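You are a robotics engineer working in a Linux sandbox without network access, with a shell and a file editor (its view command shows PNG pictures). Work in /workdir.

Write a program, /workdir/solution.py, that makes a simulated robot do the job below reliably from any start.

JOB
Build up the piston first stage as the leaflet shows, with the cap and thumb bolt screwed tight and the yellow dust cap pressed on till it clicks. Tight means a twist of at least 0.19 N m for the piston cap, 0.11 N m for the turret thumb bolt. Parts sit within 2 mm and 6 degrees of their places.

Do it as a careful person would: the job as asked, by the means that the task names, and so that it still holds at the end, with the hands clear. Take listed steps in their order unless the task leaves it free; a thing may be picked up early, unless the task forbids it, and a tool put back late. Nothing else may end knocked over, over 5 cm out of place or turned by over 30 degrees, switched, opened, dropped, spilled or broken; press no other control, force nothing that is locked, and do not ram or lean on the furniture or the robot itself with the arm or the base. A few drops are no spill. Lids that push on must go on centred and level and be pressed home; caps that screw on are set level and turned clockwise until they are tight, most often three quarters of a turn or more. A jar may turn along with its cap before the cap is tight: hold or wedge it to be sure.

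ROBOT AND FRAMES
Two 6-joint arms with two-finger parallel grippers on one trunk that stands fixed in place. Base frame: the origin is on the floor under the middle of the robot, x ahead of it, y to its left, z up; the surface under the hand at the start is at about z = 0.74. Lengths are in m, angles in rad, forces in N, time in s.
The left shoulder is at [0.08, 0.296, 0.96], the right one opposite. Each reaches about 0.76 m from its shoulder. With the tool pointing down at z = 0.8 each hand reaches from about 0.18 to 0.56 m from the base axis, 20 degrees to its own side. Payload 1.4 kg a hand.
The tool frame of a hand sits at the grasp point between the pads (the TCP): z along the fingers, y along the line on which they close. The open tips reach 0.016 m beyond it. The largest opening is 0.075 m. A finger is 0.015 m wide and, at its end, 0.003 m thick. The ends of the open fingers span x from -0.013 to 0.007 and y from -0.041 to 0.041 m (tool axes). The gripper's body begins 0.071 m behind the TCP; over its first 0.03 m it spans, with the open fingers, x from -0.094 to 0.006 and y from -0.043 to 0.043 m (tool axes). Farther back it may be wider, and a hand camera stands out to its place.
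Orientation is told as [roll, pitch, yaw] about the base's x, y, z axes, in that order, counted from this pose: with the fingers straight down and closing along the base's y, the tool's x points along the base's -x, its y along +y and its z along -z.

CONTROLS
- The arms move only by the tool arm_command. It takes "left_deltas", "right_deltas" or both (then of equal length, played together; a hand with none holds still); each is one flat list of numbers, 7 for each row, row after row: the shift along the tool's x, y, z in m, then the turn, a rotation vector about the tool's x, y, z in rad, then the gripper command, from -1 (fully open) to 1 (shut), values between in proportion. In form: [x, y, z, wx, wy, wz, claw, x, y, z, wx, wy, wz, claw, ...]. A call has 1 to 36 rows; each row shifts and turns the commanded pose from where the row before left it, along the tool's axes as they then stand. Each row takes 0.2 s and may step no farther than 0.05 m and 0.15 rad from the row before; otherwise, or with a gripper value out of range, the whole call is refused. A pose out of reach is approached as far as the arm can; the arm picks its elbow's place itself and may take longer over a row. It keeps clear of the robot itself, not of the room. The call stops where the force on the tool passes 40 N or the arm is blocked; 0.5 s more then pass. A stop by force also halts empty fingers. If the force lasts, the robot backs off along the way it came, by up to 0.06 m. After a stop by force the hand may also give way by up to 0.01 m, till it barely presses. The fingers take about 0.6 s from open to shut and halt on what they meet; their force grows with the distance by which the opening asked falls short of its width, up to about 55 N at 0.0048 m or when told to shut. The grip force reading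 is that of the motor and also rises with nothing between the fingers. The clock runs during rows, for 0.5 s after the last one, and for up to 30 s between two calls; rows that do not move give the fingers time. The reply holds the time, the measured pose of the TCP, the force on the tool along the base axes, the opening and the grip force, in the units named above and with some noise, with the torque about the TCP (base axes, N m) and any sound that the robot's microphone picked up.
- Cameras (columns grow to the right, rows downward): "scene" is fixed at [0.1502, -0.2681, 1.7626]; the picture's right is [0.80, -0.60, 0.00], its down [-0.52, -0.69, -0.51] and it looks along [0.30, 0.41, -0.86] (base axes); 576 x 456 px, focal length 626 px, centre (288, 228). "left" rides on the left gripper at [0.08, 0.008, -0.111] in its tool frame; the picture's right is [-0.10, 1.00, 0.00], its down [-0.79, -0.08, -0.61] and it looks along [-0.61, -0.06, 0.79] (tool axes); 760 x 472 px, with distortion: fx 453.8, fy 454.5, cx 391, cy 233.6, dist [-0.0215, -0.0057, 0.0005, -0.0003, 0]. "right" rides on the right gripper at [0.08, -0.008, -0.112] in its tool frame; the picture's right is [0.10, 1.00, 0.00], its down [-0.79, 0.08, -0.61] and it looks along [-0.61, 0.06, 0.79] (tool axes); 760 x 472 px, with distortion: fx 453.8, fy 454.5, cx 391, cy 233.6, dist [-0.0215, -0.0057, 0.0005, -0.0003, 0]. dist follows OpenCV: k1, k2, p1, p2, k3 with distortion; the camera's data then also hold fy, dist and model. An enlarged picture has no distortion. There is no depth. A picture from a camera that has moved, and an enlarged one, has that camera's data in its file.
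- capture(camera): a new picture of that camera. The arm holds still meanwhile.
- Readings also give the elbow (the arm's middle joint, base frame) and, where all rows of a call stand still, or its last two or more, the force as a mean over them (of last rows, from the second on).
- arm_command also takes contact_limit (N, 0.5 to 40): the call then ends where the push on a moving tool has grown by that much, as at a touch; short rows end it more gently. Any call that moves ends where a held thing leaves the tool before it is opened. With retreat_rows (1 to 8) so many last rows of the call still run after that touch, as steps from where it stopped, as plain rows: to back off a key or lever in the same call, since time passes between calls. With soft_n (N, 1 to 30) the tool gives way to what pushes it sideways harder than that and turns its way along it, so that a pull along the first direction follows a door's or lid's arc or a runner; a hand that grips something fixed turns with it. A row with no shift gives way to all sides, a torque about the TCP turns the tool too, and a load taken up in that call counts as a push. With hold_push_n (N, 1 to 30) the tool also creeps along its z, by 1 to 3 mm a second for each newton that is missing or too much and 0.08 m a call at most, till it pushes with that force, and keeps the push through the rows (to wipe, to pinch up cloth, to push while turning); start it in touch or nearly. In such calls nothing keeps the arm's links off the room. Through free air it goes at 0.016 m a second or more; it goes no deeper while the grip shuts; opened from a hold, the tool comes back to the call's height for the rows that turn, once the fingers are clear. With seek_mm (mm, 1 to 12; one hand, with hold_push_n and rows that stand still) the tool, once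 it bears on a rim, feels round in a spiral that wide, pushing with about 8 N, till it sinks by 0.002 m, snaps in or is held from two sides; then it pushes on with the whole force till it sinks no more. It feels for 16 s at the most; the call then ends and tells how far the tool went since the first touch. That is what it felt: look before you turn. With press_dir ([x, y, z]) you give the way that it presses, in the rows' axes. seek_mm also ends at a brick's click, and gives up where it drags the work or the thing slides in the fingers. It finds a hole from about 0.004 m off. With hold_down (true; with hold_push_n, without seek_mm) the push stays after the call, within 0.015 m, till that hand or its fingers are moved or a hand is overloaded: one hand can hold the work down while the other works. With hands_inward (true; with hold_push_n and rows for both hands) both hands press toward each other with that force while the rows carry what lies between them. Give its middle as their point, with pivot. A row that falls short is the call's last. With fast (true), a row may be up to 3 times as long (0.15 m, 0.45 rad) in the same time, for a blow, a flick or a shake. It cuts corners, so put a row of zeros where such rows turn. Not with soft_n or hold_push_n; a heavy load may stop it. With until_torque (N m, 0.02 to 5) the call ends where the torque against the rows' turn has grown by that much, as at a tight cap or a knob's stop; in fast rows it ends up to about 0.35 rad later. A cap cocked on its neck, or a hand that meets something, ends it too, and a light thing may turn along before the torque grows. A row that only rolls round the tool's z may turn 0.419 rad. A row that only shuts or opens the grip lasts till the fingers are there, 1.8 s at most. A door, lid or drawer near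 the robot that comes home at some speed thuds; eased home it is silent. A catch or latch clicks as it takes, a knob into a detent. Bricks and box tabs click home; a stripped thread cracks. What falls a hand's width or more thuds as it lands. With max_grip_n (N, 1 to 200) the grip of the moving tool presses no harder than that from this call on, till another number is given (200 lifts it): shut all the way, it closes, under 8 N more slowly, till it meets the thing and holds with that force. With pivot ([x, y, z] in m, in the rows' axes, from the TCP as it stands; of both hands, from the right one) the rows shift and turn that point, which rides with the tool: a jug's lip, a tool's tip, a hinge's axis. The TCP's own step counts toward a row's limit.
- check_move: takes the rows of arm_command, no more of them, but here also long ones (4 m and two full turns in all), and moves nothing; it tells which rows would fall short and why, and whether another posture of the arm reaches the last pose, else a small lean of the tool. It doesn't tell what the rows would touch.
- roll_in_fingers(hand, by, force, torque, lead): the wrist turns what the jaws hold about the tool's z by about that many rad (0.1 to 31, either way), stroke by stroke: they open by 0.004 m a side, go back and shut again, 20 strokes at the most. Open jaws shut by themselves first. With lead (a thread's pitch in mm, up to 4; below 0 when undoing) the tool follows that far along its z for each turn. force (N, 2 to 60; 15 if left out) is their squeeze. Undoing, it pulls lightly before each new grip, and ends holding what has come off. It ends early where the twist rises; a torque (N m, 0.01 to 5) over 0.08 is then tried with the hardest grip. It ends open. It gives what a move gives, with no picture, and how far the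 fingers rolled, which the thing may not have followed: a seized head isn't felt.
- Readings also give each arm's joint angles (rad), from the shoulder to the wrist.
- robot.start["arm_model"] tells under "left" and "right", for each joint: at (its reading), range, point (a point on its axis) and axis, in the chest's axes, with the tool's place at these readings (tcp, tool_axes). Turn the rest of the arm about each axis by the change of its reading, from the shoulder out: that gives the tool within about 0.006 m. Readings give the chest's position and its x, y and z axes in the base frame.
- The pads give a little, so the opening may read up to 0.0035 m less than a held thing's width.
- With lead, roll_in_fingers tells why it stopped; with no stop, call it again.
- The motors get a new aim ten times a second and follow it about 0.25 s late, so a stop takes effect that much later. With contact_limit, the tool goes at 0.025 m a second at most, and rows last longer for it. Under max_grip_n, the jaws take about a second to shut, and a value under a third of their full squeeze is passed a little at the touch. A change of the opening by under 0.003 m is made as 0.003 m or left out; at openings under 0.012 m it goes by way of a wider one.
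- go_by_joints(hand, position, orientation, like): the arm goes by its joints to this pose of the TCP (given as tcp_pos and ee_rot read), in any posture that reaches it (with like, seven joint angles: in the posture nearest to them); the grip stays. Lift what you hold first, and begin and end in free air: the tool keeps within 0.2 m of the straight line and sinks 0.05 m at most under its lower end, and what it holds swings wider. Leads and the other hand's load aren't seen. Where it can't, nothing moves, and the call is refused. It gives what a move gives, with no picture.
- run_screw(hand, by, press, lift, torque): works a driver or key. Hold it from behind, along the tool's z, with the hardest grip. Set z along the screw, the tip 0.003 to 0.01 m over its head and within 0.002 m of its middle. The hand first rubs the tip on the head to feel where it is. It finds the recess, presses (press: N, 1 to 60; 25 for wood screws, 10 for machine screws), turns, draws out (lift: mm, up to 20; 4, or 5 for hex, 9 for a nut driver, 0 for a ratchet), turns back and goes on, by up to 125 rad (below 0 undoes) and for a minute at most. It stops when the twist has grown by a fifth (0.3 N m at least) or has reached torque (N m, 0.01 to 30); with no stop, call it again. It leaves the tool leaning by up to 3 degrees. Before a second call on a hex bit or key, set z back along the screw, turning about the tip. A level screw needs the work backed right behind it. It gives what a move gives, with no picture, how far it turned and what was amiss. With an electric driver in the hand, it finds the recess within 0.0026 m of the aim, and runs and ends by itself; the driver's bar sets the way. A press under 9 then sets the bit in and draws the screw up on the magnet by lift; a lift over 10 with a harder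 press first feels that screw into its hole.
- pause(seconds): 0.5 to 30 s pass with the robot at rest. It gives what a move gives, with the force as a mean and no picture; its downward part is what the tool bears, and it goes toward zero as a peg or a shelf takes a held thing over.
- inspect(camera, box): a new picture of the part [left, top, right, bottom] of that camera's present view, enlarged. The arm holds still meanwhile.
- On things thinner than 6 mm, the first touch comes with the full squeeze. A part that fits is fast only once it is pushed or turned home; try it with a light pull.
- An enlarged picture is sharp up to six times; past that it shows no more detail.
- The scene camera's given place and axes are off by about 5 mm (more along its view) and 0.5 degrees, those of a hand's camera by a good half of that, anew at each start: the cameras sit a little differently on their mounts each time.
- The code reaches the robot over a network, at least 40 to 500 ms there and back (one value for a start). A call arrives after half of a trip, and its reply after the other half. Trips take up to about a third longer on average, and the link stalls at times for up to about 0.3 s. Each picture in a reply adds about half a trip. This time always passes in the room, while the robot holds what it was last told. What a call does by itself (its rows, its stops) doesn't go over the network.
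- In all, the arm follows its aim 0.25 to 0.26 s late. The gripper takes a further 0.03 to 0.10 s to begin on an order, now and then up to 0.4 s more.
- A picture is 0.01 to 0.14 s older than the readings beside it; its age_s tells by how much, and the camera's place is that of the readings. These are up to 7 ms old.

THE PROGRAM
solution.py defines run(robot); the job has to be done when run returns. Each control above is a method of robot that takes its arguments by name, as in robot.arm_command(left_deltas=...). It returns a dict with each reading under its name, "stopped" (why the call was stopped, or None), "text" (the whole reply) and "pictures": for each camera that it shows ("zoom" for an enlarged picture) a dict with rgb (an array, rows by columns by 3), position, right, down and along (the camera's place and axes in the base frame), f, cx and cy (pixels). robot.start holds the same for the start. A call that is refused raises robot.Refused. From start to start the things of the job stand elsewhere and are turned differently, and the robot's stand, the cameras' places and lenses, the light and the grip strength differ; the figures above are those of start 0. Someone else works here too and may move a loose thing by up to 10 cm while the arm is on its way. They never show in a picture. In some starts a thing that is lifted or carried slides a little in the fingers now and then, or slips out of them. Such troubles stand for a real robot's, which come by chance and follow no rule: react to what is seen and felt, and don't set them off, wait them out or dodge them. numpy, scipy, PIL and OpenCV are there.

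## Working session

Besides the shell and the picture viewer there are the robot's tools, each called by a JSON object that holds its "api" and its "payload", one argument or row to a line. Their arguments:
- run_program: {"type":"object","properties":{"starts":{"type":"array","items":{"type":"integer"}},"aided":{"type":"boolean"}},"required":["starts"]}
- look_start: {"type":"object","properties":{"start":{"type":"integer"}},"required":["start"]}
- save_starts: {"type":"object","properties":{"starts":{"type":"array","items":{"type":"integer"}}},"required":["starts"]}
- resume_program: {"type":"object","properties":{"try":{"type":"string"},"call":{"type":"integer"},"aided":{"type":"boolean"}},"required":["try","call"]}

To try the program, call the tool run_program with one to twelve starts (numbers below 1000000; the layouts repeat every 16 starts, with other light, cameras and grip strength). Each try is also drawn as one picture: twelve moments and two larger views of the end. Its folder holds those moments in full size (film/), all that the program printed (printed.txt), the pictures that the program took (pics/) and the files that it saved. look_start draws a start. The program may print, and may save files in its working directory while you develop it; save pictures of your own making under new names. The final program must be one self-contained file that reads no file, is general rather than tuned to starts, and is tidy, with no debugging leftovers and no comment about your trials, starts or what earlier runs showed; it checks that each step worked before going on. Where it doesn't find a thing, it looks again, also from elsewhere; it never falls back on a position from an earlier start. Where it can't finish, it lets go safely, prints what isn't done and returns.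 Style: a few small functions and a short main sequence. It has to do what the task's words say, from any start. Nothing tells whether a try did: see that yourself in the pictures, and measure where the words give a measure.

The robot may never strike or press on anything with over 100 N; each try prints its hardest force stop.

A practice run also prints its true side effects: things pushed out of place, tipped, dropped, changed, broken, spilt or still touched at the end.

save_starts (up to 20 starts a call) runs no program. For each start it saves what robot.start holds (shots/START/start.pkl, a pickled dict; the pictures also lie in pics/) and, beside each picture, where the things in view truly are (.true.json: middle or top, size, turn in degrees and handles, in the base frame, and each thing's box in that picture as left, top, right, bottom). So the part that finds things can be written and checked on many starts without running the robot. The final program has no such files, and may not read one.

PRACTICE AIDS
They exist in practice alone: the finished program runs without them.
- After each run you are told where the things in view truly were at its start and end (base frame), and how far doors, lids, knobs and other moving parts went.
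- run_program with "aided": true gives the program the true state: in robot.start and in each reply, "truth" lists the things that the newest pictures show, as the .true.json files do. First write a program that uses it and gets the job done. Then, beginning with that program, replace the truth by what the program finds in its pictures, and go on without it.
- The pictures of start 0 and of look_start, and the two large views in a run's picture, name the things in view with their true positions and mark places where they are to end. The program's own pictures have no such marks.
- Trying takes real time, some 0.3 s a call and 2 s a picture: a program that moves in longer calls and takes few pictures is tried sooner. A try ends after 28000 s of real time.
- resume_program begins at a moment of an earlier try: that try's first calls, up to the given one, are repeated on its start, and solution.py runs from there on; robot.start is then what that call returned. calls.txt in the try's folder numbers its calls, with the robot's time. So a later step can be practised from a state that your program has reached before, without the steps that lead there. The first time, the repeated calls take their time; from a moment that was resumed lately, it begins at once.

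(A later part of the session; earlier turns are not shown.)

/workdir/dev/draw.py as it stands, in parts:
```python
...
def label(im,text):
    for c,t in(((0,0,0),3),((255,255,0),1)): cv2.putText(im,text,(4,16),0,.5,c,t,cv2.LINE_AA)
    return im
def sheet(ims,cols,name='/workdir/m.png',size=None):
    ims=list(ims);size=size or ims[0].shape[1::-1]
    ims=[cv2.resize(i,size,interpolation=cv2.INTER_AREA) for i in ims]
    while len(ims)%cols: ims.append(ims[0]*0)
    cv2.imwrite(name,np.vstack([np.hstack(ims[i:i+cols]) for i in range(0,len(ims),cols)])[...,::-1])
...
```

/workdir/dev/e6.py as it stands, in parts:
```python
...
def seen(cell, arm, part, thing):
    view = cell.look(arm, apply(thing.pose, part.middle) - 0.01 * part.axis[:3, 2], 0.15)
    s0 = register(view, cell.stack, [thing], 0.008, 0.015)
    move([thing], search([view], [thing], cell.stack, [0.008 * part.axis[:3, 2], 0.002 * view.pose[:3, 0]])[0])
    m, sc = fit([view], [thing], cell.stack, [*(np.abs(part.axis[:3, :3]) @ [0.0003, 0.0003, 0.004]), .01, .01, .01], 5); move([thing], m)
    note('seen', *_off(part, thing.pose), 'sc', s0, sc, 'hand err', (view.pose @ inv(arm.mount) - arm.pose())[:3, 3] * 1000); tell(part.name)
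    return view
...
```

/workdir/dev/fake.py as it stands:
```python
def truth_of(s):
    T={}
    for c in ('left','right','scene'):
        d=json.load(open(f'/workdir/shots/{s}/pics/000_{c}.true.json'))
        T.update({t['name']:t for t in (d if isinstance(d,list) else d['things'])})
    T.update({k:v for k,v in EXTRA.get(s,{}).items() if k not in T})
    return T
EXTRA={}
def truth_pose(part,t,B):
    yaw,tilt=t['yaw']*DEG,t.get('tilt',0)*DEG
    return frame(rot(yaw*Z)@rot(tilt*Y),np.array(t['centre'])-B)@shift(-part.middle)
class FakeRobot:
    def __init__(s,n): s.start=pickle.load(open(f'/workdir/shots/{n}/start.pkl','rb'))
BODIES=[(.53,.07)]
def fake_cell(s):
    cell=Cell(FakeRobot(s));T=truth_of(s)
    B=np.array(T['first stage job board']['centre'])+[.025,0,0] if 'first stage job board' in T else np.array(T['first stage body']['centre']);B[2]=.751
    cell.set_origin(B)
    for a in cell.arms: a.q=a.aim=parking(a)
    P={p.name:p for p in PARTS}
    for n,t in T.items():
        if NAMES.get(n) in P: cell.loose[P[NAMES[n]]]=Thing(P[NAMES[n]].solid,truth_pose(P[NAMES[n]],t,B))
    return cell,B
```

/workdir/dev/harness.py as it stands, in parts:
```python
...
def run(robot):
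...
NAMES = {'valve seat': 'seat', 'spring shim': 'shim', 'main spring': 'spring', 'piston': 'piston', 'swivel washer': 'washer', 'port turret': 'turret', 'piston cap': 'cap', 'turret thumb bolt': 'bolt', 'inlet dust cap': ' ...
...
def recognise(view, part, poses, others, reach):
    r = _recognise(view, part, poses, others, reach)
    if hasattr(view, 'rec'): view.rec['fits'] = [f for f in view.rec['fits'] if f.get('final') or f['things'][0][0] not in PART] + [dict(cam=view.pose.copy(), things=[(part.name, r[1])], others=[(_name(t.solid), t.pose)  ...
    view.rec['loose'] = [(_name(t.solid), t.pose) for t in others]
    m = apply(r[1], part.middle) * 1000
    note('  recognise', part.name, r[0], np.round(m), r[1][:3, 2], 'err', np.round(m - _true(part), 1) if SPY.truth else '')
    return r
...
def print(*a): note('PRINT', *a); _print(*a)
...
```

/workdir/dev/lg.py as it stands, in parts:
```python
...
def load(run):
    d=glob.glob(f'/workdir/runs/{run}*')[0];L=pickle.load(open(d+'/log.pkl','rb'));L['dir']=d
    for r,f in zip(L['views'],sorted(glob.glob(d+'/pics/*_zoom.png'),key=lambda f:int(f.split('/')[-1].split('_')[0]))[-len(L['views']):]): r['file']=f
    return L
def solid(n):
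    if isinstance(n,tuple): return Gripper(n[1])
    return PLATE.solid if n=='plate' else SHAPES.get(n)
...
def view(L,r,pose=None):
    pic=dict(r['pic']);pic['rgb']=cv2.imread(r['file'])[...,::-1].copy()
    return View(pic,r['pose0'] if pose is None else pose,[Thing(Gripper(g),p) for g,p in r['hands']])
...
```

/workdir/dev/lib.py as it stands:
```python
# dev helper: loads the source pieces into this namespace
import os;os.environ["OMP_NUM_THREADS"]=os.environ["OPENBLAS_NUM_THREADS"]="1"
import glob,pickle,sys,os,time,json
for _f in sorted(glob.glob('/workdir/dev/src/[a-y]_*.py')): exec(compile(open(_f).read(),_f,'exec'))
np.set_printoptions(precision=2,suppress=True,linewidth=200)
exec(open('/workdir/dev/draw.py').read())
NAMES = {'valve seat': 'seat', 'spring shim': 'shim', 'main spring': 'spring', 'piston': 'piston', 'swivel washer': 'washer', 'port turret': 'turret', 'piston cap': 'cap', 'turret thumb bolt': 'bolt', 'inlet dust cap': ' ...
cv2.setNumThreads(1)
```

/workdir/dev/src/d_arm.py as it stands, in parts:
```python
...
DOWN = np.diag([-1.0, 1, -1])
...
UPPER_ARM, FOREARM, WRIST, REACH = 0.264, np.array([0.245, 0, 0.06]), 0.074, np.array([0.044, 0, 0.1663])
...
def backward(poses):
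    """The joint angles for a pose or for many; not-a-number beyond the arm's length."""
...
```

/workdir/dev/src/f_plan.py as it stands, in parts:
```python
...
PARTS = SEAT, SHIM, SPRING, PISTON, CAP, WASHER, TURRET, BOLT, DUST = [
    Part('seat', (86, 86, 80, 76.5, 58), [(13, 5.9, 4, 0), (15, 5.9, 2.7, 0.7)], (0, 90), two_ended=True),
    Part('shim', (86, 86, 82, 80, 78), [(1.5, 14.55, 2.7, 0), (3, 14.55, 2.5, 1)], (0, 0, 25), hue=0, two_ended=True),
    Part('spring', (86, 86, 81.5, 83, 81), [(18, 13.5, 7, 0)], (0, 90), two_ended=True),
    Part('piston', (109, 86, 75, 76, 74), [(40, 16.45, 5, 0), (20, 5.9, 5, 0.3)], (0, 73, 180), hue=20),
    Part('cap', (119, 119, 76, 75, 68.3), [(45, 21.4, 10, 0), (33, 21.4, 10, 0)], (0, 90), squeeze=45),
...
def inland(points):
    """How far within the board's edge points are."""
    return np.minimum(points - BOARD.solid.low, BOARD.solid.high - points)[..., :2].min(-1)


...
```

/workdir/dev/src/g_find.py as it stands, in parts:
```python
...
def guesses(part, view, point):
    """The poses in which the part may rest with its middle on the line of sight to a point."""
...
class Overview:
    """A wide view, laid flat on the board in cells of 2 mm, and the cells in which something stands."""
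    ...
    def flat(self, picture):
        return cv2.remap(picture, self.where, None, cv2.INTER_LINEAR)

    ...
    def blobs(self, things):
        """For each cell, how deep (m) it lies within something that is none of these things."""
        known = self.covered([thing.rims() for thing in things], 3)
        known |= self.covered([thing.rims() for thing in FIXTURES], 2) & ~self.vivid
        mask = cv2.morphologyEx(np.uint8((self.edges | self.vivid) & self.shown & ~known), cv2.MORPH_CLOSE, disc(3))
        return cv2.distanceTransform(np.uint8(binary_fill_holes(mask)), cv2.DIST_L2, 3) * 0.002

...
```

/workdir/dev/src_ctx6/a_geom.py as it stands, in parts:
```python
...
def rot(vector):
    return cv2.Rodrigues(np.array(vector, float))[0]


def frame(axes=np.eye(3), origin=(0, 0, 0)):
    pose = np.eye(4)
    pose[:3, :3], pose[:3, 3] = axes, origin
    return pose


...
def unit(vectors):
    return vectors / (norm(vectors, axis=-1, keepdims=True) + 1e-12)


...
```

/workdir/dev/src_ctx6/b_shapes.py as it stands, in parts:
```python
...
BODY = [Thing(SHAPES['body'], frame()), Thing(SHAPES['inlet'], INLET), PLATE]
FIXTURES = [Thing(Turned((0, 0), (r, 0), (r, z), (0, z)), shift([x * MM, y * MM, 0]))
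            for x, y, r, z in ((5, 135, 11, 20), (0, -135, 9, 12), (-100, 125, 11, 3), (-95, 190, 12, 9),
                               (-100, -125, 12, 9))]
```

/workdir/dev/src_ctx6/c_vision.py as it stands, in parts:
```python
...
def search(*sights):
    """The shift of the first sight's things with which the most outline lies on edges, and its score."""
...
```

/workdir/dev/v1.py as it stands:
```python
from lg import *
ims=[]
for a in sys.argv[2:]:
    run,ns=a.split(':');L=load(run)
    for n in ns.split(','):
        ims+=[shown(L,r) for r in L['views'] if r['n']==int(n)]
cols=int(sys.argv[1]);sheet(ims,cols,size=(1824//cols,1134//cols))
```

```bash
cd /workdir/dev; ls ../runs/020_start50/film ../runs/020_start50/pics | tail -22; python3 - <<'E'
import cv2,glob,numpy as np
f=sorted(glob.glob('/workdir/runs/020_start50/film/*.png'))
ims=[cv2.imread(x) for x in f[-3:]]
print([i.shape for i in ims])
h=min(i.shape[0] for i in ims)
cv2.imwrite('/workdir/m.png',np.hstack([cv2.resize(i,(i.shape[1]*h//i.shape[0],h)) for i in ims]))
E
cat > t26.py <<'E'
from lg import *
for s in (48,49,50,51,52,53,54,55,56,58,60,62):
    L=load(f'020_start{s}');out=[]
    for h,sg in (('left',1),('right',-1)):
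        q=np.array([c['reply'][h+'_joint angles'] for c in L['calls'] if h+'_joint angles' in c['reply']])
        k=np.argsort(-q[:,0]*sg)[0]; out.append((h,q[k]))
    print(s,*out)
E
python3 t26.py
```

```text
379_zoom.json
379_zoom.png
381_zoom.json
381_zoom.png
382_zoom.json
382_zoom.png
385_zoom.json
385_zoom.png
386_zoom.json
386_zoom.png
389_zoom.json
389_zoom.png
393_zoom.json
393_zoom.png
395_zoom.json
395_zoom.png
655_zoom.json
655_zoom.png
656_zoom.json
656_zoom.png
659_zoom.json
659_zoom.png
[(400, 640, 3), (400, 640, 3), (400, 640, 3)]
48 ('left', array([0.8 , 0.57, 0.  , 1.63, 0.61, 2.24, 1.04])) ('right', array([-0.46, -0.16,  0.  ,  1.76,  1.35,  1.57, -0.  ]))
49 ('left', array([1.1 , 0.57, 0.  , 1.37, 0.94, 1.98, 0.91])) ('right', array([-0.46, -0.16,  0.  ,  1.74,  1.35,  1.57,  0.  ]))
50 ('left', array([1.35, 0.21, 0.  , 1.68, 0.94, 2.31, 1.26])) ('right', array([-0.45, -0.15,  0.  ,  1.75,  1.34,  1.57, -0.  ]))
51 ('left', array([1.  , 1.06, 0.  , 1.18, 0.02, 1.62, 0.09])) ('right', array([-0.45, -0.17,  0.  ,  1.74,  1.35,  1.58,  0.01]))
52 ('left', array([1.33, 0.36, 0.  , 1.42, 1.17, 2.34, 1.32])) ('right', array([-0.46, -0.17,  0.  ,  1.76,  1.35,  1.56, -0.01]))
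53 ('left', array([0.98, 0.25, 0.  , 1.88, 0.81, 2.12, 1.18])) ('right', array([-0.46, -0.16,  0.  ,  1.76,  1.35,  1.57, -0.01]))
54 ('left', array([1.26, 0.13, 0.  , 1.91, 0.57, 2.42, 0.97])) ('right', array([-0.45, -0.14,  0.  ,  1.75,  1.35,  1.57, -0.  ]))
55 ('left', array([1.45, 0.4 , 0.  , 1.52, 0.92, 2.53, 1.38])) ('right', array([-0.46, -0.16,  0.  ,  1.73,  1.36,  1.57, -0.  ]))
56 ('left', array([1.14, 0.22, 0.  , 1.28, 1.48, 2.2 , 1.29])) ('right', array([-0.45, -0.17,  0.  ,  1.76,  1.35,  1.57, -0.01]))
58 ('left', array([ 1.2 , -0.41,  0.  ,  2.54,  0.14,  1.95,  0.36])) ('right', array([-0.51,  0.7 ,  0.  ,  2.13,  0.63,  0.98,  1.01]))
60 ('left', array([1.55, 0.36, 0.  , 1.57, 1.04, 2.49, 1.44])) ('right', array([-0.7 ,  0.35,  0.  ,  2.26,  0.72,  1.32,  0.8 ]))
62 ('left', array([1.09, 0.6 , 0.  , 1.34, 0.97, 1.97, 0.96])) ('right', array([-0.45, -0.17,  0.  ,  1.75,  1.35,  1.58,  0.  ]))
```

View /workdir/m.png

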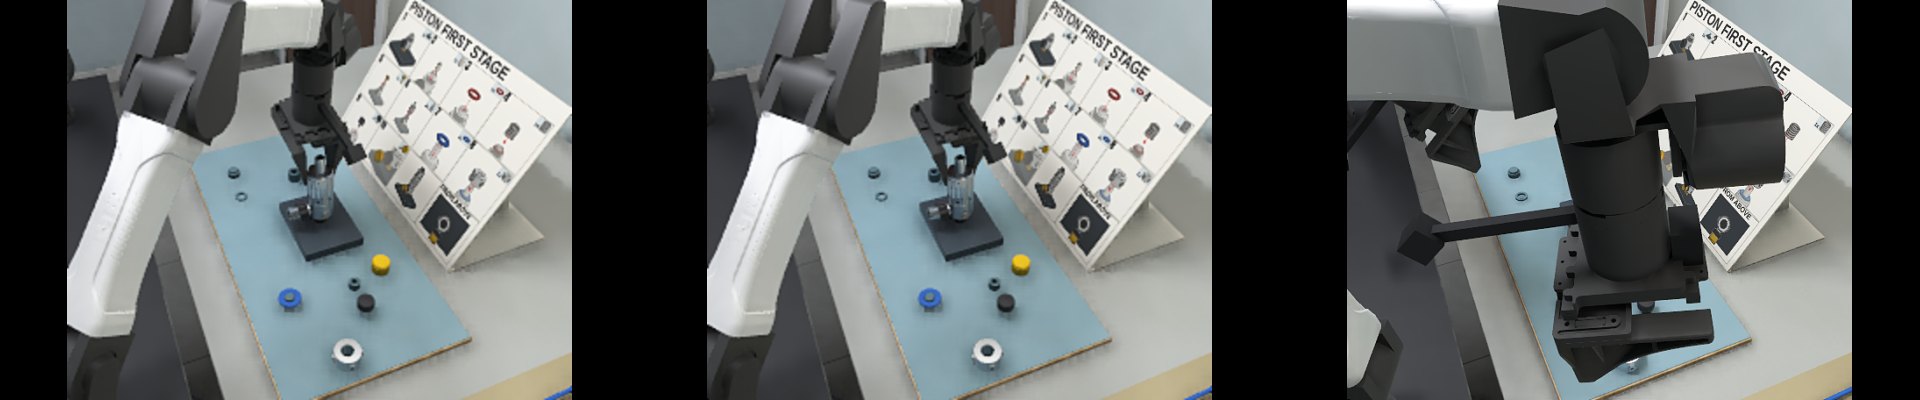

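```bash
cd /workdir/dev; cat > t26.py <<'E'
from lg import *
for s in (48,49,50,51,52,53,54,55,56,58,60,62):
    L=load(f'020_start{s}');p=L['lens']['scene'];print(s,np.array(p['position']),np.array(p['along']),p['f'])
for s in range(16):
    p=pickle.load(open(f'/workdir/shots/{s}/start.pkl','rb'))['pictures']['scene'];print(s,np.array(p['position']),np.array(p['along']),p['f'])
L=load('020_start50')
for c in L['calls'][596:598]: print(c['reply']['text'][:1500]);print()
E
python3 t26.py; python3 v1.py 2 020_start50:596,599
```

```text
48 [ 0.19 -0.29  1.77] [ 0.27  0.43 -0.86] 626.4
49 [ 0.06 -0.75  1.43] [ 0.27  0.73 -0.63] 626.4
50 [ 0.18 -0.63  1.4 ] [ 0.28  0.68 -0.68] 626.4
51 [ 0.04 -0.95  1.52] [ 0.31  0.79 -0.53] 626.4
52 [0.1  0.92 1.61] [ 0.18 -0.75 -0.64] 626.4
53 [0.06 0.67 1.48] [ 0.31 -0.62 -0.72] 573.8
54 [ 0.16 -0.69  1.33] [ 0.33  0.74 -0.58] 626.4
55 [0.15 0.61 1.36] [ 0.36 -0.71 -0.61] 626.4
56 [0.11 0.72 1.07] [ 0.33 -0.91 -0.27] 626.4
58 [0.09 0.12 1.74] [ 0.16 -0.19 -0.97] 437.4
60 [-0.14 -0.93  1.64] [ 0.35  0.66 -0.67] 626.4
62 [ 0.05 -0.82  1.18] [ 0.28  0.91 -0.31] 588.7
0 [ 0.15 -0.27  1.76] [ 0.3   0.41 -0.86] 626.4
1 [-0.07 -1.09  1.5 ] [ 0.3   0.81 -0.5 ] 626.4
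2 [ 0.04 -0.72  1.13] [ 0.42  0.84 -0.34] 626.4
3 [0.11 0.57 1.35] [ 0.47 -0.67 -0.57] 610.6
4 [ 0.13 -0.62  1.46] [ 0.24  0.66 -0.72] 560.8
5 [0.1  0.86 1.16] [ 0.28 -0.89 -0.35] 537.8
6 [ 0.22 -0.56  1.52] [ 0.21  0.62 -0.75] 540.3
7 [0.12 0.58 1.39] [ 0.28 -0.71 -0.65] 588.3
8 [ 0.17 -0.01  1.72] [ 0.18 -0.02 -0.98] 517.1
9 [-0.07 -0.35  1.66] [ 0.49  0.48 -0.73] 592.3
10 [ 0.12 -0.85  1.08] [ 0.19  0.95 -0.26] 550.7
11 [ 0.39 -0.71  1.38] [ 0.07  0.78 -0.62] 542.2
12 [ 0.04 -0.74  1.38] [ 0.3   0.73 -0.61] 549.2
13 [ 0.02 -0.98  1.56] [ 0.23  0.79 -0.56] 626.4
14 [0.04 0.15 1.79] [ 0.28 -0.18 -0.94] 578.8
15 [0.12 0.27 1.77] [ 0.27 -0.35 -0.9 ] 626.4
time_s: 1205.1
left_tcp_pos: [0.2214, -0.0562, 0.9789]
left_ee_rot: [-0.138, -0.782, 0.087]
left_wrist_force: [0.4, 1.5, 1.2]
left_wrist_torque: [0.11, 0.04, -0.01]
left_grip_width: 0.0606
left_finger_force: 0.0
left_joint angles: [1.354, 0.209, 0.0, 1.684, 0.937, 2.311, 1.265]
left_elbow: [0.076, 0.2271, 1.2181]
left hand out of reach, approached as far as the arm can: row 20 (row 20: the arm would meet the other arm; short by 0.019 m and 0.0 rad)
right_tcp_pos: [0.4287, -0.0285, 0.9108]
right_ee_rot: [0.0, -0.21, 2.041]
right_wrist_force: [-0.4, -0.4, -0.9]
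right_wrist_torque: [0.02, -0.05, -0.02]
right_grip_width: 0.0603
right_finger_force: 0.1
right_joint angles: [0.653, 0.771, 0.0, 1.009, 1.319, 1.365, -1.382]
right_elbow: [0.2217, -0.176, 1.1488]
left joints allow a turn about the tool's z of: [0.0, -0.698]
the left forearm leant on something, up to 9 N
chest position: [-0.0, 0.0, 0.9598]
chest axes: [[1.0, 0.0, 0.0], [0.0, 1.0, 0.0], [0.0, 0.0, 1.0]]

time_s: 1206.0
left_tcp_pos: [0.2216, -0.056, 0.9792]
left_ee_rot: [-0.138, -0.782, 0.087]
left_wrist_force: [0.4, 1.2, 0.1]
left_wrist_torque: [-0.01, -0.01, -0.03]
left_grip_width: 0.0606
left_finger_force: 0.1
left_joint angles: [1.354, 0.209, 0.0, 1.684, 0.937, 2.311, 1.264]
left_elbow: [0.076, 0.2271, 1.2181]
right_tcp_pos: [0.4287, -0.0284, 0.9109]
right_ee_rot: [0.0, -0.211, 2.041]
right_wrist_force: [-0.4, -1.6, -0.2]
right_wrist_torque: [0.0, -0.02, 0.02]
right_grip_width: 0.0603
right_finger_force: 0.1
right_joint angles: [0.653, 0.771, 0.0, 1.009, 1.319, 1.365, -1.382]
right_elbow: [0.2217, -0.176, 1.1488]
chest position: [-0.0, 0.0, 0.9598]
chest axes: [[1.0, 0.0, 0.0], [0.0, 1.0, 0.0], [0.0, 0.0, 1.0]]
```

View /workdir/runs/020_start50/film.png

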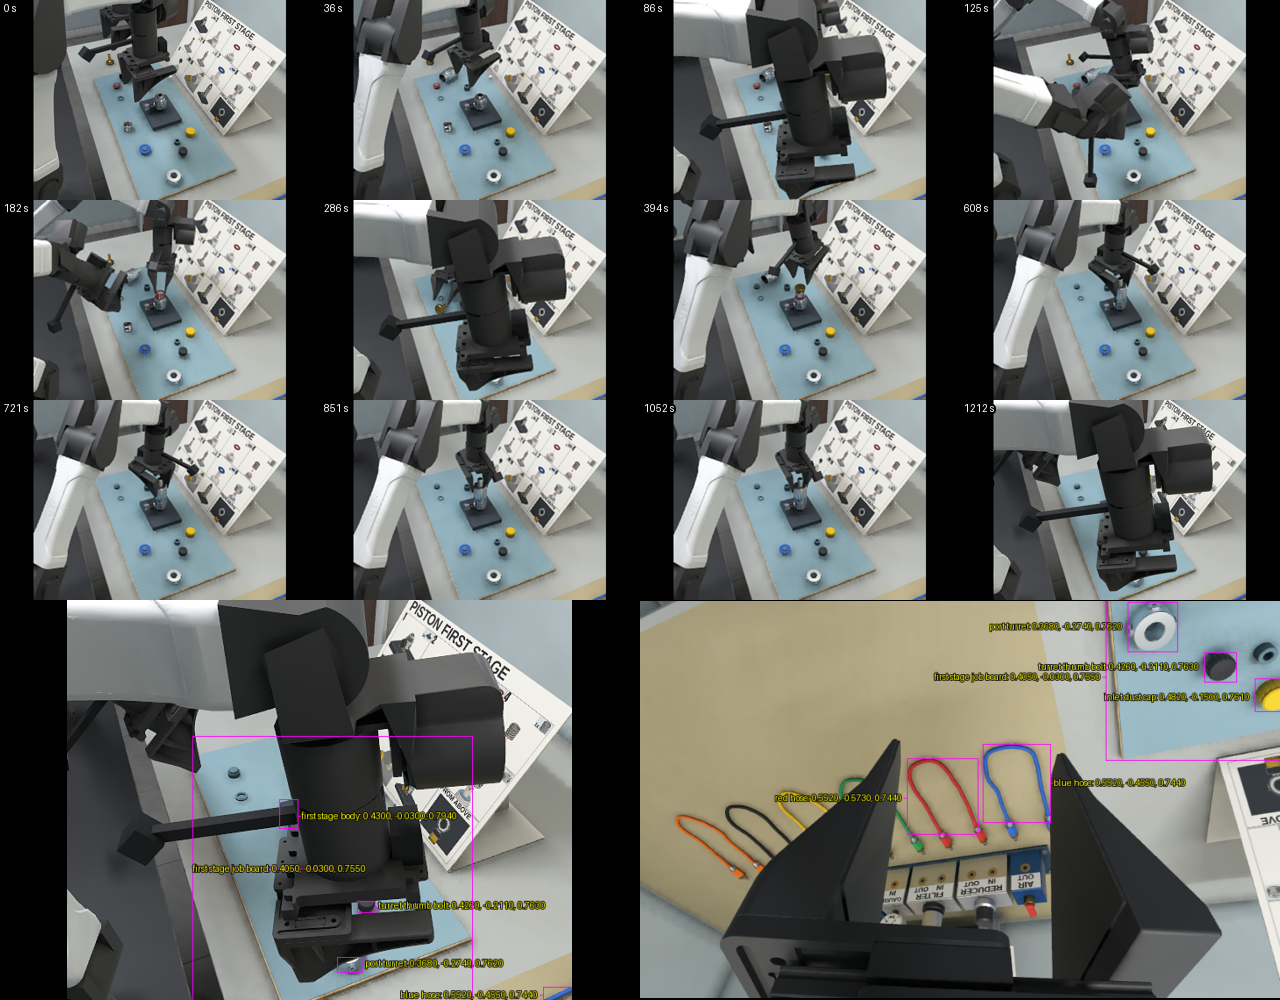

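```bash
cd /workdir/dev; cat > t26.py <<'E'
from lg import *
def skel(r,h,side):
    R=Rotation.from_euler('xyz',r[h+'_ee_rot']).as_matrix()@DOWN; tcp=np.array(r[h+'_tcp_pos']); foot=np.array([.06,.3*side,.96])
    q=backward(frame(R,tcp-foot)); W=tcp-R@REACH
    H=rot(q[0]*Z); upper,fore,wrist=(H@rot(a*Y) for a in np.cumsum(q[1:4]-[0,np.pi/2,np.pi/2]))
    S=foot+H@(0.02*X); E=S+UPPER_ARM*upper[:,2]; J=E+fore@FOREARM; E2=E+0.06*fore[:,2]
    pts=[S,E,J,W,tcp]
    return np.vstack([np.linspace(a,b,8) for a,b in zip(pts,pts[1:])]),E2
for s in (48,49,50,51,52,53,54,55,56,58,60,62):
    L=load(f'020_start{s}');out=[]
    for c in L['calls']:
        r=c['reply']
        if 'left_tcp_pos' not in r: continue
        a,b=skel(r,'left',1)[0],skel(r,'right',-1)[0]
        d=norm(a[:,None]-b,axis=2);i,j=np.unravel_index(d.argmin(),d.shape)
        d2=d.copy();d2[16:,16:]=9;i2,j2=np.unravel_index(d2.argmin(),d.shape)
        out.append((d.min(),c['n'],i,j,'meet' in r['text'],d2.min(),i2,j2))
    print(s,[('%.3f'%o[0],*o[1:5]) for o in sorted(out)[:2]],'links',[('%.3f'%o[5],o[1],*o[6:]) for o in sorted(out,key=lambda o:o[5])[:1]],[(o[1],'%.3f'%o[0]) for o in out if o[4]])
E
python3 t26.py | sed 's/np.int64//g'; grep -h "out of reach" ../runs/020*/log.txt | cut -c1-220; python3 - <<'E'
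import pickle,glob,re
for f in sorted(glob.glob('/workdir/runs/020*/log.pkl')):
    for c in pickle.load(open(f,'rb'))['calls']:
        m=re.search(r'.*out of reach.*',c['reply']['text'])
        if m: print(f[-10:-8],c['n'],m[0][:200])
E
```

```text
48 [('0.193', 287, (31), (31), False), ('0.193', 288, (31), (31), False)] links [('0.265', 253, (15), (30))] []
49 [('0.197', 276, (31), (30), False), ('0.197', 277, (31), (30), False)] links [('0.269', 345, (31), (15))] []
50 [('0.156', 598, (26), (9), False), ('0.156', 597, (26), (9), True)] links [('0.156', 598, (26), (9))] [(597, '0.156')]
51 [('0.179', 263, (31), (31), False), ('0.180', 246, (31), (31), False)] links [('0.249', 495, (15), (31))] []
52 [('0.153', 477, (23), (6), True), ('0.168', 784, (25), (6), False)] links [('0.153', 477, (23), (6))] [(477, '0.153')]
53 [('0.192', 299, (31), (31), False), ('0.195', 141, (30), (31), False)] links [('0.277', 383, (11), (28))] []
54 [('0.184', 385, (31), (29), False), ('0.184', 391, (31), (29), False)] links [('0.213', 625, (27), (13))] []
55 [('0.166', 654, (26), (4), False), ('0.171', 337, (31), (31), False)] links [('0.166', 654, (26), (4))] []
56 [('0.158', 369, (28), (12), True), ('0.159', 370, (28), (12), False)] links [('0.158', 369, (28), (12))] [(369, '0.158')]
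58 [('0.179', 499, (31), (27), False), ('0.179', 502, (31), (27), False)] links [('0.245', 499, (30), (15))] []
60 [('0.171', 749, (26), (4), False), ('0.171', 748, (26), (4), False)] links [('0.171', 749, (26), (4))] [(404, '0.583')]
62 [('0.186', 291, (31), (31), False), ('0.188', 274, (31), (31), False)] links [('0.280', 205, (30), (15))] []
50 597 left hand out of reach, approached as far as the arm can: row 20 (row 20: the arm would meet the other arm; short by 0.019 m and 0.0 rad)
52 477 left hand out of reach, approached as far as the arm can: row 21 (row 21: the arm would meet the other arm; short by 0.013 m and 0.0 rad)
56 369 left hand out of reach, approached as far as the arm can: row 17 (row 17: the arm would meet the other arm; short by 0.038 m and 0.07 rad)
60 404 right hand out of reach, approached as far as the arm can: row 9 (row 9: the arm would meet the robot's body; short by 0.008 m and 0.122 rad)
```

```bash
cd /workdir/dev; cat t20.py; cat > t27.py <<'E'
from lg import *
ims=[]
for s in sys.argv[1:]:
    L=load(f'020_start{s}')
    for r in L['views']:
        if r.get('station'):
            v=view(L,r); ov=Overview(v); d=ov.blobs(BODY)
            im=ov.flat(v.rgb).copy()
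            cs,_=cv2.findContours(np.uint8(d>0),cv2.RETR_LIST,cv2.CHAIN_APPROX_NONE); cv2.drawContours(im,cs,-1,(255,0,0),1)
            ims.append(label(np.ascontiguousarray(im[::-1,::-1]),f'{s} {r["n"]}'))
sheet(ims,3,size=(645,285))
E
python3 t27.py 49 58
```

```text
from lg import *
import lib
exec(open('/workdir/dev/fake.py').read())
ims=[]
for s in (0,3,12):
    cell,B=fake_cell(s);truth=dict(cell.loose);cell.loose={}
    for a in cell.arms: a.read(a.robot.start)
    arm=cell.arms[0]
    def look(eye,point,span):
        p=dict(eye.lens)
        if span<1:
            v=View(p,eye.camera(),[]);c=v.pixels(np.array(point));k=3;p['rgb']=cv2.resize(cv2.getRectSubPix(p['rgb'],(253,157),tuple(map(float,c))),None,fx=k,fy=k,interpolation=cv2.INTER_CUBIC)
            p['cx'],p['cy'],p['f']=(p['cx']-c[0]+126)*k,(p['cy']-c[1]+78)*k,p['f']*k
        return View(p,eye.camera(),[a.hand() for a in cell.arms])
    cell.look=look;t=time.time()
    ov=Overview(look(arm,0,1));d=ov.blobs(cell.stack);print('ov',time.time()-t)
    ims+=[ov.flat(ov.view.rgb),cv2.cvtColor(np.uint8(np.clip(d*20000+50*ov.shown,0,255)),cv2.COLOR_GRAY2RGB)]
    missing=list(PARTS);look_over(cell,arm,missing,0*Z);print(s,time.time()-t,{p.name:np.round((apply(th.pose,p.middle)-apply(truth[p].pose,p.middle))*1000) if p in truth else '?' for p,th in cell.loose.items()})
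    cell.loose=truth
    for p in (CAP,SHIM):
        t=time.time();tr=plan(cell,p,np.zeros((2,len(p.grasps))),p is SHIM);print(p.name,tr.cost,tr.target is None,time.time()-t)
    print([(best_stroke(cell,a,p)[0],best_stroke(cell,a,p)[2]/DEG) for a in cell.arms for p in (CAP,BOLT)],pinch_pose(cell,.045)[0].name)
sheet(ims,2,size=(860,380))
```

View /workdir/m.png

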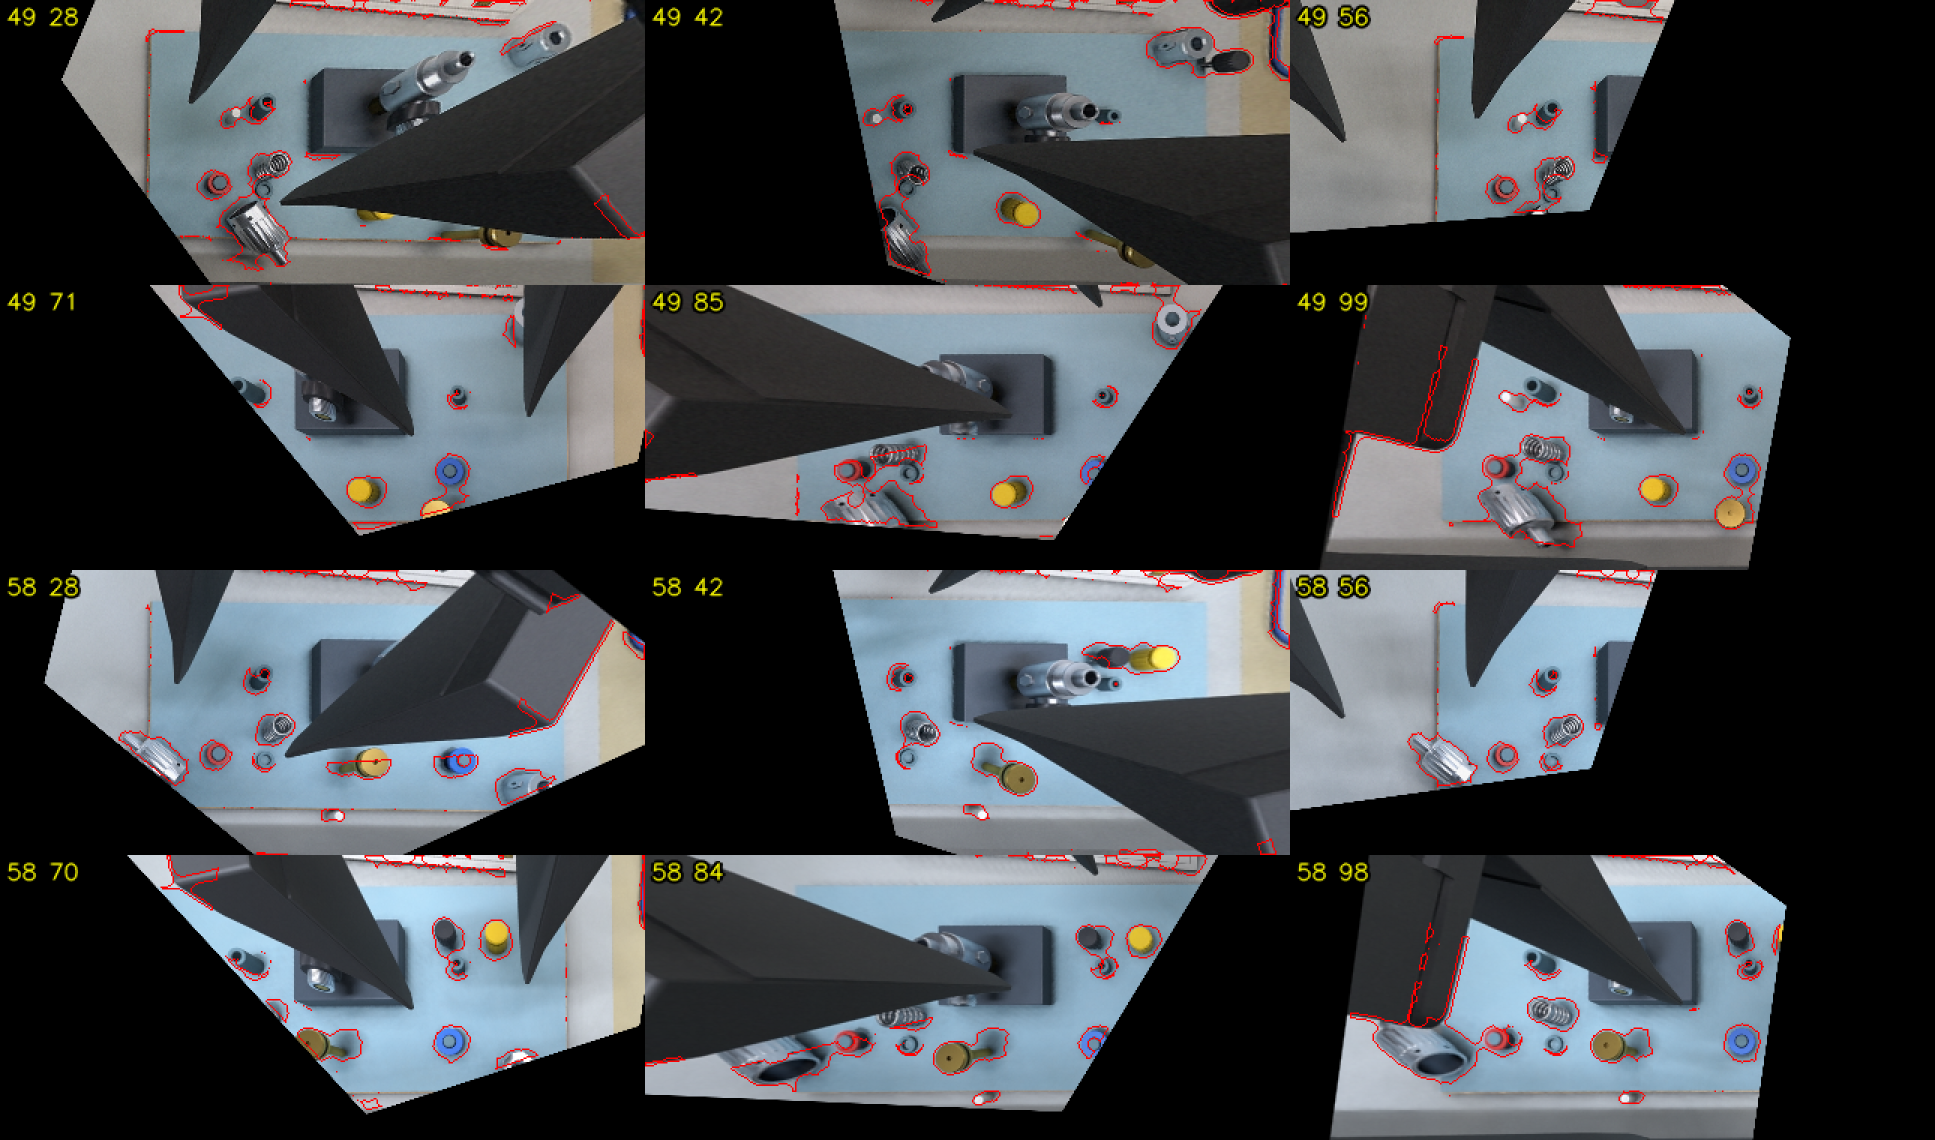

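```bash
cd /workdir/dev; cat > sv.py <<'E'
from lg import *
RUNS=(48,49,50,51,52,53,54,55,56,58,60,62)
PART={p.name:p for p in PARTS}
def truths(L):
    out={}
    O=inv(L['views'][-1]['base'])[:3,3]
    for k,t in L['survey_truth'].items():
        n=NAMES.get(k)
        if n in PART: out[n]=(np.array(t['centre'])-L['B'],t.get('tilt',0),t['yaw'])
    return out
def labelled(L):
    T=truths(L);out=[]
    for r in L['views']:
        if r.get('station'): st=r
        if 'blob' in r:
            eye=r['pose0'][:3,3];ray=unit(r['point']-eye)
            d={n:norm(np.cross(c-eye,ray))-max(PART[n].solid.radius,PART[n].solid.height/2) for n,(c,_,_) in T.items()}
            n=min(d,key=d.get)
            out.append((st,r,n if d[n]<0.004 else None,d[n]))
    return T,out
E
cat > t28.py <<'E'
from sv import *
import collections
S=collections.defaultdict(list)
for s in RUNS:
    L=load(f'020_start{s}');T,B=labelled(L);last=None
    for st,r,n,d in B:
        if st is not last: v=view(L,st);ov=Overview(v);flat=ov.flat(v.rgb);last=st;seen=set()
        if n in seen: continue
        if n: seen.add(n)
        near=norm(Overview.PLACES-r['point'],axis=-1)<max(r['blob']*.8,.004)
        g=flat.mean(2);board=np.median(g[ov.shown&(inland(Overview.PLACES)>0)])
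        S[n].append((r['blob']*1000,np.percentile(g[near],30)/board,np.percentile(g[near],90)/board,ov.vivid[norm(Overview.PLACES-r['point'],axis=-1)<.014].mean()))
for n,a in S.items():
    a=np.array(a);print(n,len(a),'r %.0f'%(PART[n].solid.radius*1000 if n else 0),*[np.percentile(a[:,k],[0,10,30,50,90,100]) for k in range(4)])
E
python3 t28.py
```

```text
cap 56 r 22 [ 6.56 12.16 22.   25.28 37.82 49.29] [0.19 0.31 0.56 0.65 0.88 1.05] [0.56 0.75 0.94 1.15 1.54 1.74] [0.   0.   0.   0.   0.   0.14]
turret 43 r 19 [ 9.3  15.7  22.92 24.58 26.7  28.4 ] [0.37 0.61 0.66 0.71 0.82 0.9 ] [0.78 0.83 0.9  0.96 1.38 1.71] [0. 0. 0. 0. 0. 0.]
piston 36 r 16 [ 6.56 10.54 16.02 21.01 22.79 22.92] [0.12 0.4  0.47 0.52 0.86 1.1 ] [0.23 0.55 0.67 0.8  1.04 1.32] [0.   0.   0.17 0.7  1.   1.  ]
dust 43 r 14 [ 5.73 19.11 20.55 21.01 21.08 21.91] [0.42 0.45 0.48 0.52 0.64 0.8 ] [0.73 0.85 0.94 1.   1.05 1.12] [0.56 0.78 0.91 0.94 0.98 1.  ]
spring 45 r 13 [ 7.39 13.37 18.44 19.93 21.08 28.65] [0.32 0.41 0.49 0.52 0.6  0.79] [0.72 0.83 0.88 0.96 1.11 1.27] [0.   0.   0.   0.   0.   0.04]
shim 44 r 15 [ 7.64 11.86 16.89 18.02 19.17 20.5 ] [0.21 0.46 0.55 0.57 0.65 0.7 ] [0.74 0.76 0.79 0.81 0.87 0.92] [0.23 0.32 0.36 0.38 0.44 0.5 ]
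bolt 27 r 13 [ 7.39 15.28 17.04 17.19 19.1  19.17] [0.18 0.22 0.25 0.27 0.38 0.76] [0.35 0.46 0.49 0.6  0.76 0.86] [0. 0. 0. 0. 0. 0.]
None 255 r 0 [ 4.65  5.48  7.76 10.13 13.37 31.71] [0.03 0.21 0.35 0.55 0.87 1.34] [0.07 0.55 0.77 0.9  1.3  1.51] [0.   0.   0.   0.   0.23 0.54]
washer 44 r 17 [ 7.39 15.1  21.9  22.67 23.75 23.82] [0.36 0.4  0.54 0.62 0.75 0.88] [0.7  0.73 0.82 0.85 0.94 1.14] [0.38 0.58 0.66 0.67 0.8  0.87]
seat 33 r 6 [ 7.64  8.47  9.55 10.95 12.04 13.37] [0.5  0.58 0.7  0.76 1.13 1.41] [0.75 0.81 0.92 0.94 1.49 1.55] [0. 0. 0. 0. 0. 0.]
```

```bash
cd /workdir/dev; cat > t29.py <<'E'
from sv import *
import cProfile,pstats
L=load('020_start58');T,B=labelled(L)
def go():
    for st,r,n,d in B[:6]:
        v=view(L,r)
        for p in (SEAT,SPRING,CAP,TURRET,BOLT):
            t=time.time();g=guesses(p,v,r['point']);sc,pose=recognise(v,p,g,BODY+FIXTURES,0.02);print(n,p.name,len(g),'%.2f %.1fs'%(sc,time.time()-t))
cProfile.run('go()','/tmp/p');pstats.Stats('/tmp/p').sort_stats('cumtime').print_stats(22)
E
python3 t29.py | cut -c1-150
```

```text
spring seat 10 -0.13 0.7s
spring spring 10 0.40 0.9s
spring cap 53 0.11 4.3s
spring turret 27 0.22 1.9s
spring bolt 34 0.27 1.3s
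turret seat 10 0.01 0.6s
turret spring 10 0.12 0.8s
turret cap 56 0.09 2.9s
turret turret 27 0.50 1.3s
turret bolt 34 0.06 1.3s
cap seat 10 0.03 0.7s
cap spring 10 0.01 0.9s
cap cap 53 0.54 2.9s
cap turret 27 0.07 1.8s
cap bolt 34 0.05 1.3s
shim seat 11 0.02 0.7s
shim spring 15 0.24 1.1s
shim cap 78 0.08 4.7s
shim turret 42 0.17 1.9s
shim bolt 51 0.21 1.3s
None seat 20 0.21 0.8s
None spring 22 0.01 1.1s
None cap 127 0.05 5.9s
None turret 68 0.08 2.3s
None bolt 68 0.09 1.8s
washer seat 20 0.14 0.7s
washer spring 20 0.08 1.0s
washer cap 98 0.12 5.2s
washer turret 51 0.18 1.9s
washer bolt 66 0.07 1.5s
Mon Dec 28 08:33:21 2026    /tmp/p

         14555078 function calls in 55.432 seconds

   Ordered by: cumulative time
   List reduced from 234 to 22 due to restriction <22>

   ncalls  tottime  percall  cumtime  percall filename:lineno(function)
        1    0.000    0.000   55.435   55.435 {built-in method builtins.exec}
        1    0.000    0.000   55.435   55.435 <string>:1(<module>)
        1    0.003    0.003   55.435   55.435 /workdir/dev/t29.py:4(go)
       30    0.033    0.001   54.388    1.813 /workdir/dev/src/g_find.py:32(recognise)
     3330    0.035    0.000   28.776    0.009 /workdir/dev/src/c_vision.py:119(outline)
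     3330    4.546    0.001   28.740    0.009 /workdir/dev/src/c_vision.py:38(outline)
     1162    4.546    0.004   27.704    0.024 /workdir/dev/src/c_vision.py:132(search)
      120    0.029    0.000   26.413    0.220 /workdir/dev/src/g_find.py:17(refine)
     1084    0.698    0.001   23.943    0.022 /workdir/dev/src/c_vision.py:151(fit)
     3330    2.249    0.001   15.089    0.005 /workdir/dev/src/c_vision.py:27(sees)
    65430    0.120    0.000   11.427    0.000 /workdir/dev/src/a_geom.py:204(distance)
   447911   10.039    0.000   10.039    0.000 {method 'reduce' of 'numpy.ufunc' objects}
    59468    4.481    0.000    8.253    0.000 /workdir/dev/src/c_vision.py:19(pixels)
     3330    1.111    0.000    5.042    0.002 /workdir/dev/src/a_geom.py:120(outline)
     7737    1.193    0.000    5.007    0.001 /workdir/dev/src/a_geom.py:176(distance)
   168672    4.533    0.000    4.533    0.000 /workdir/dev/src/a_geom.py:57(apply)
    45717    0.035    0.000    4.297    0.000 {method 'sum' of 'numpy.ndarray' objects}
     9756    1.813    0.000    4.277    0.000 /workdir/dev/src/c_vision.py:71(nearest_edges)
    48029    0.749    0.000    3.238    0.000 /workdir/dev/src/a_geom.py:117(distance)
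    55766    1.791    0.000    2.911    0.000 /workdir/dev/src/a_geom.py:98(distance)
```

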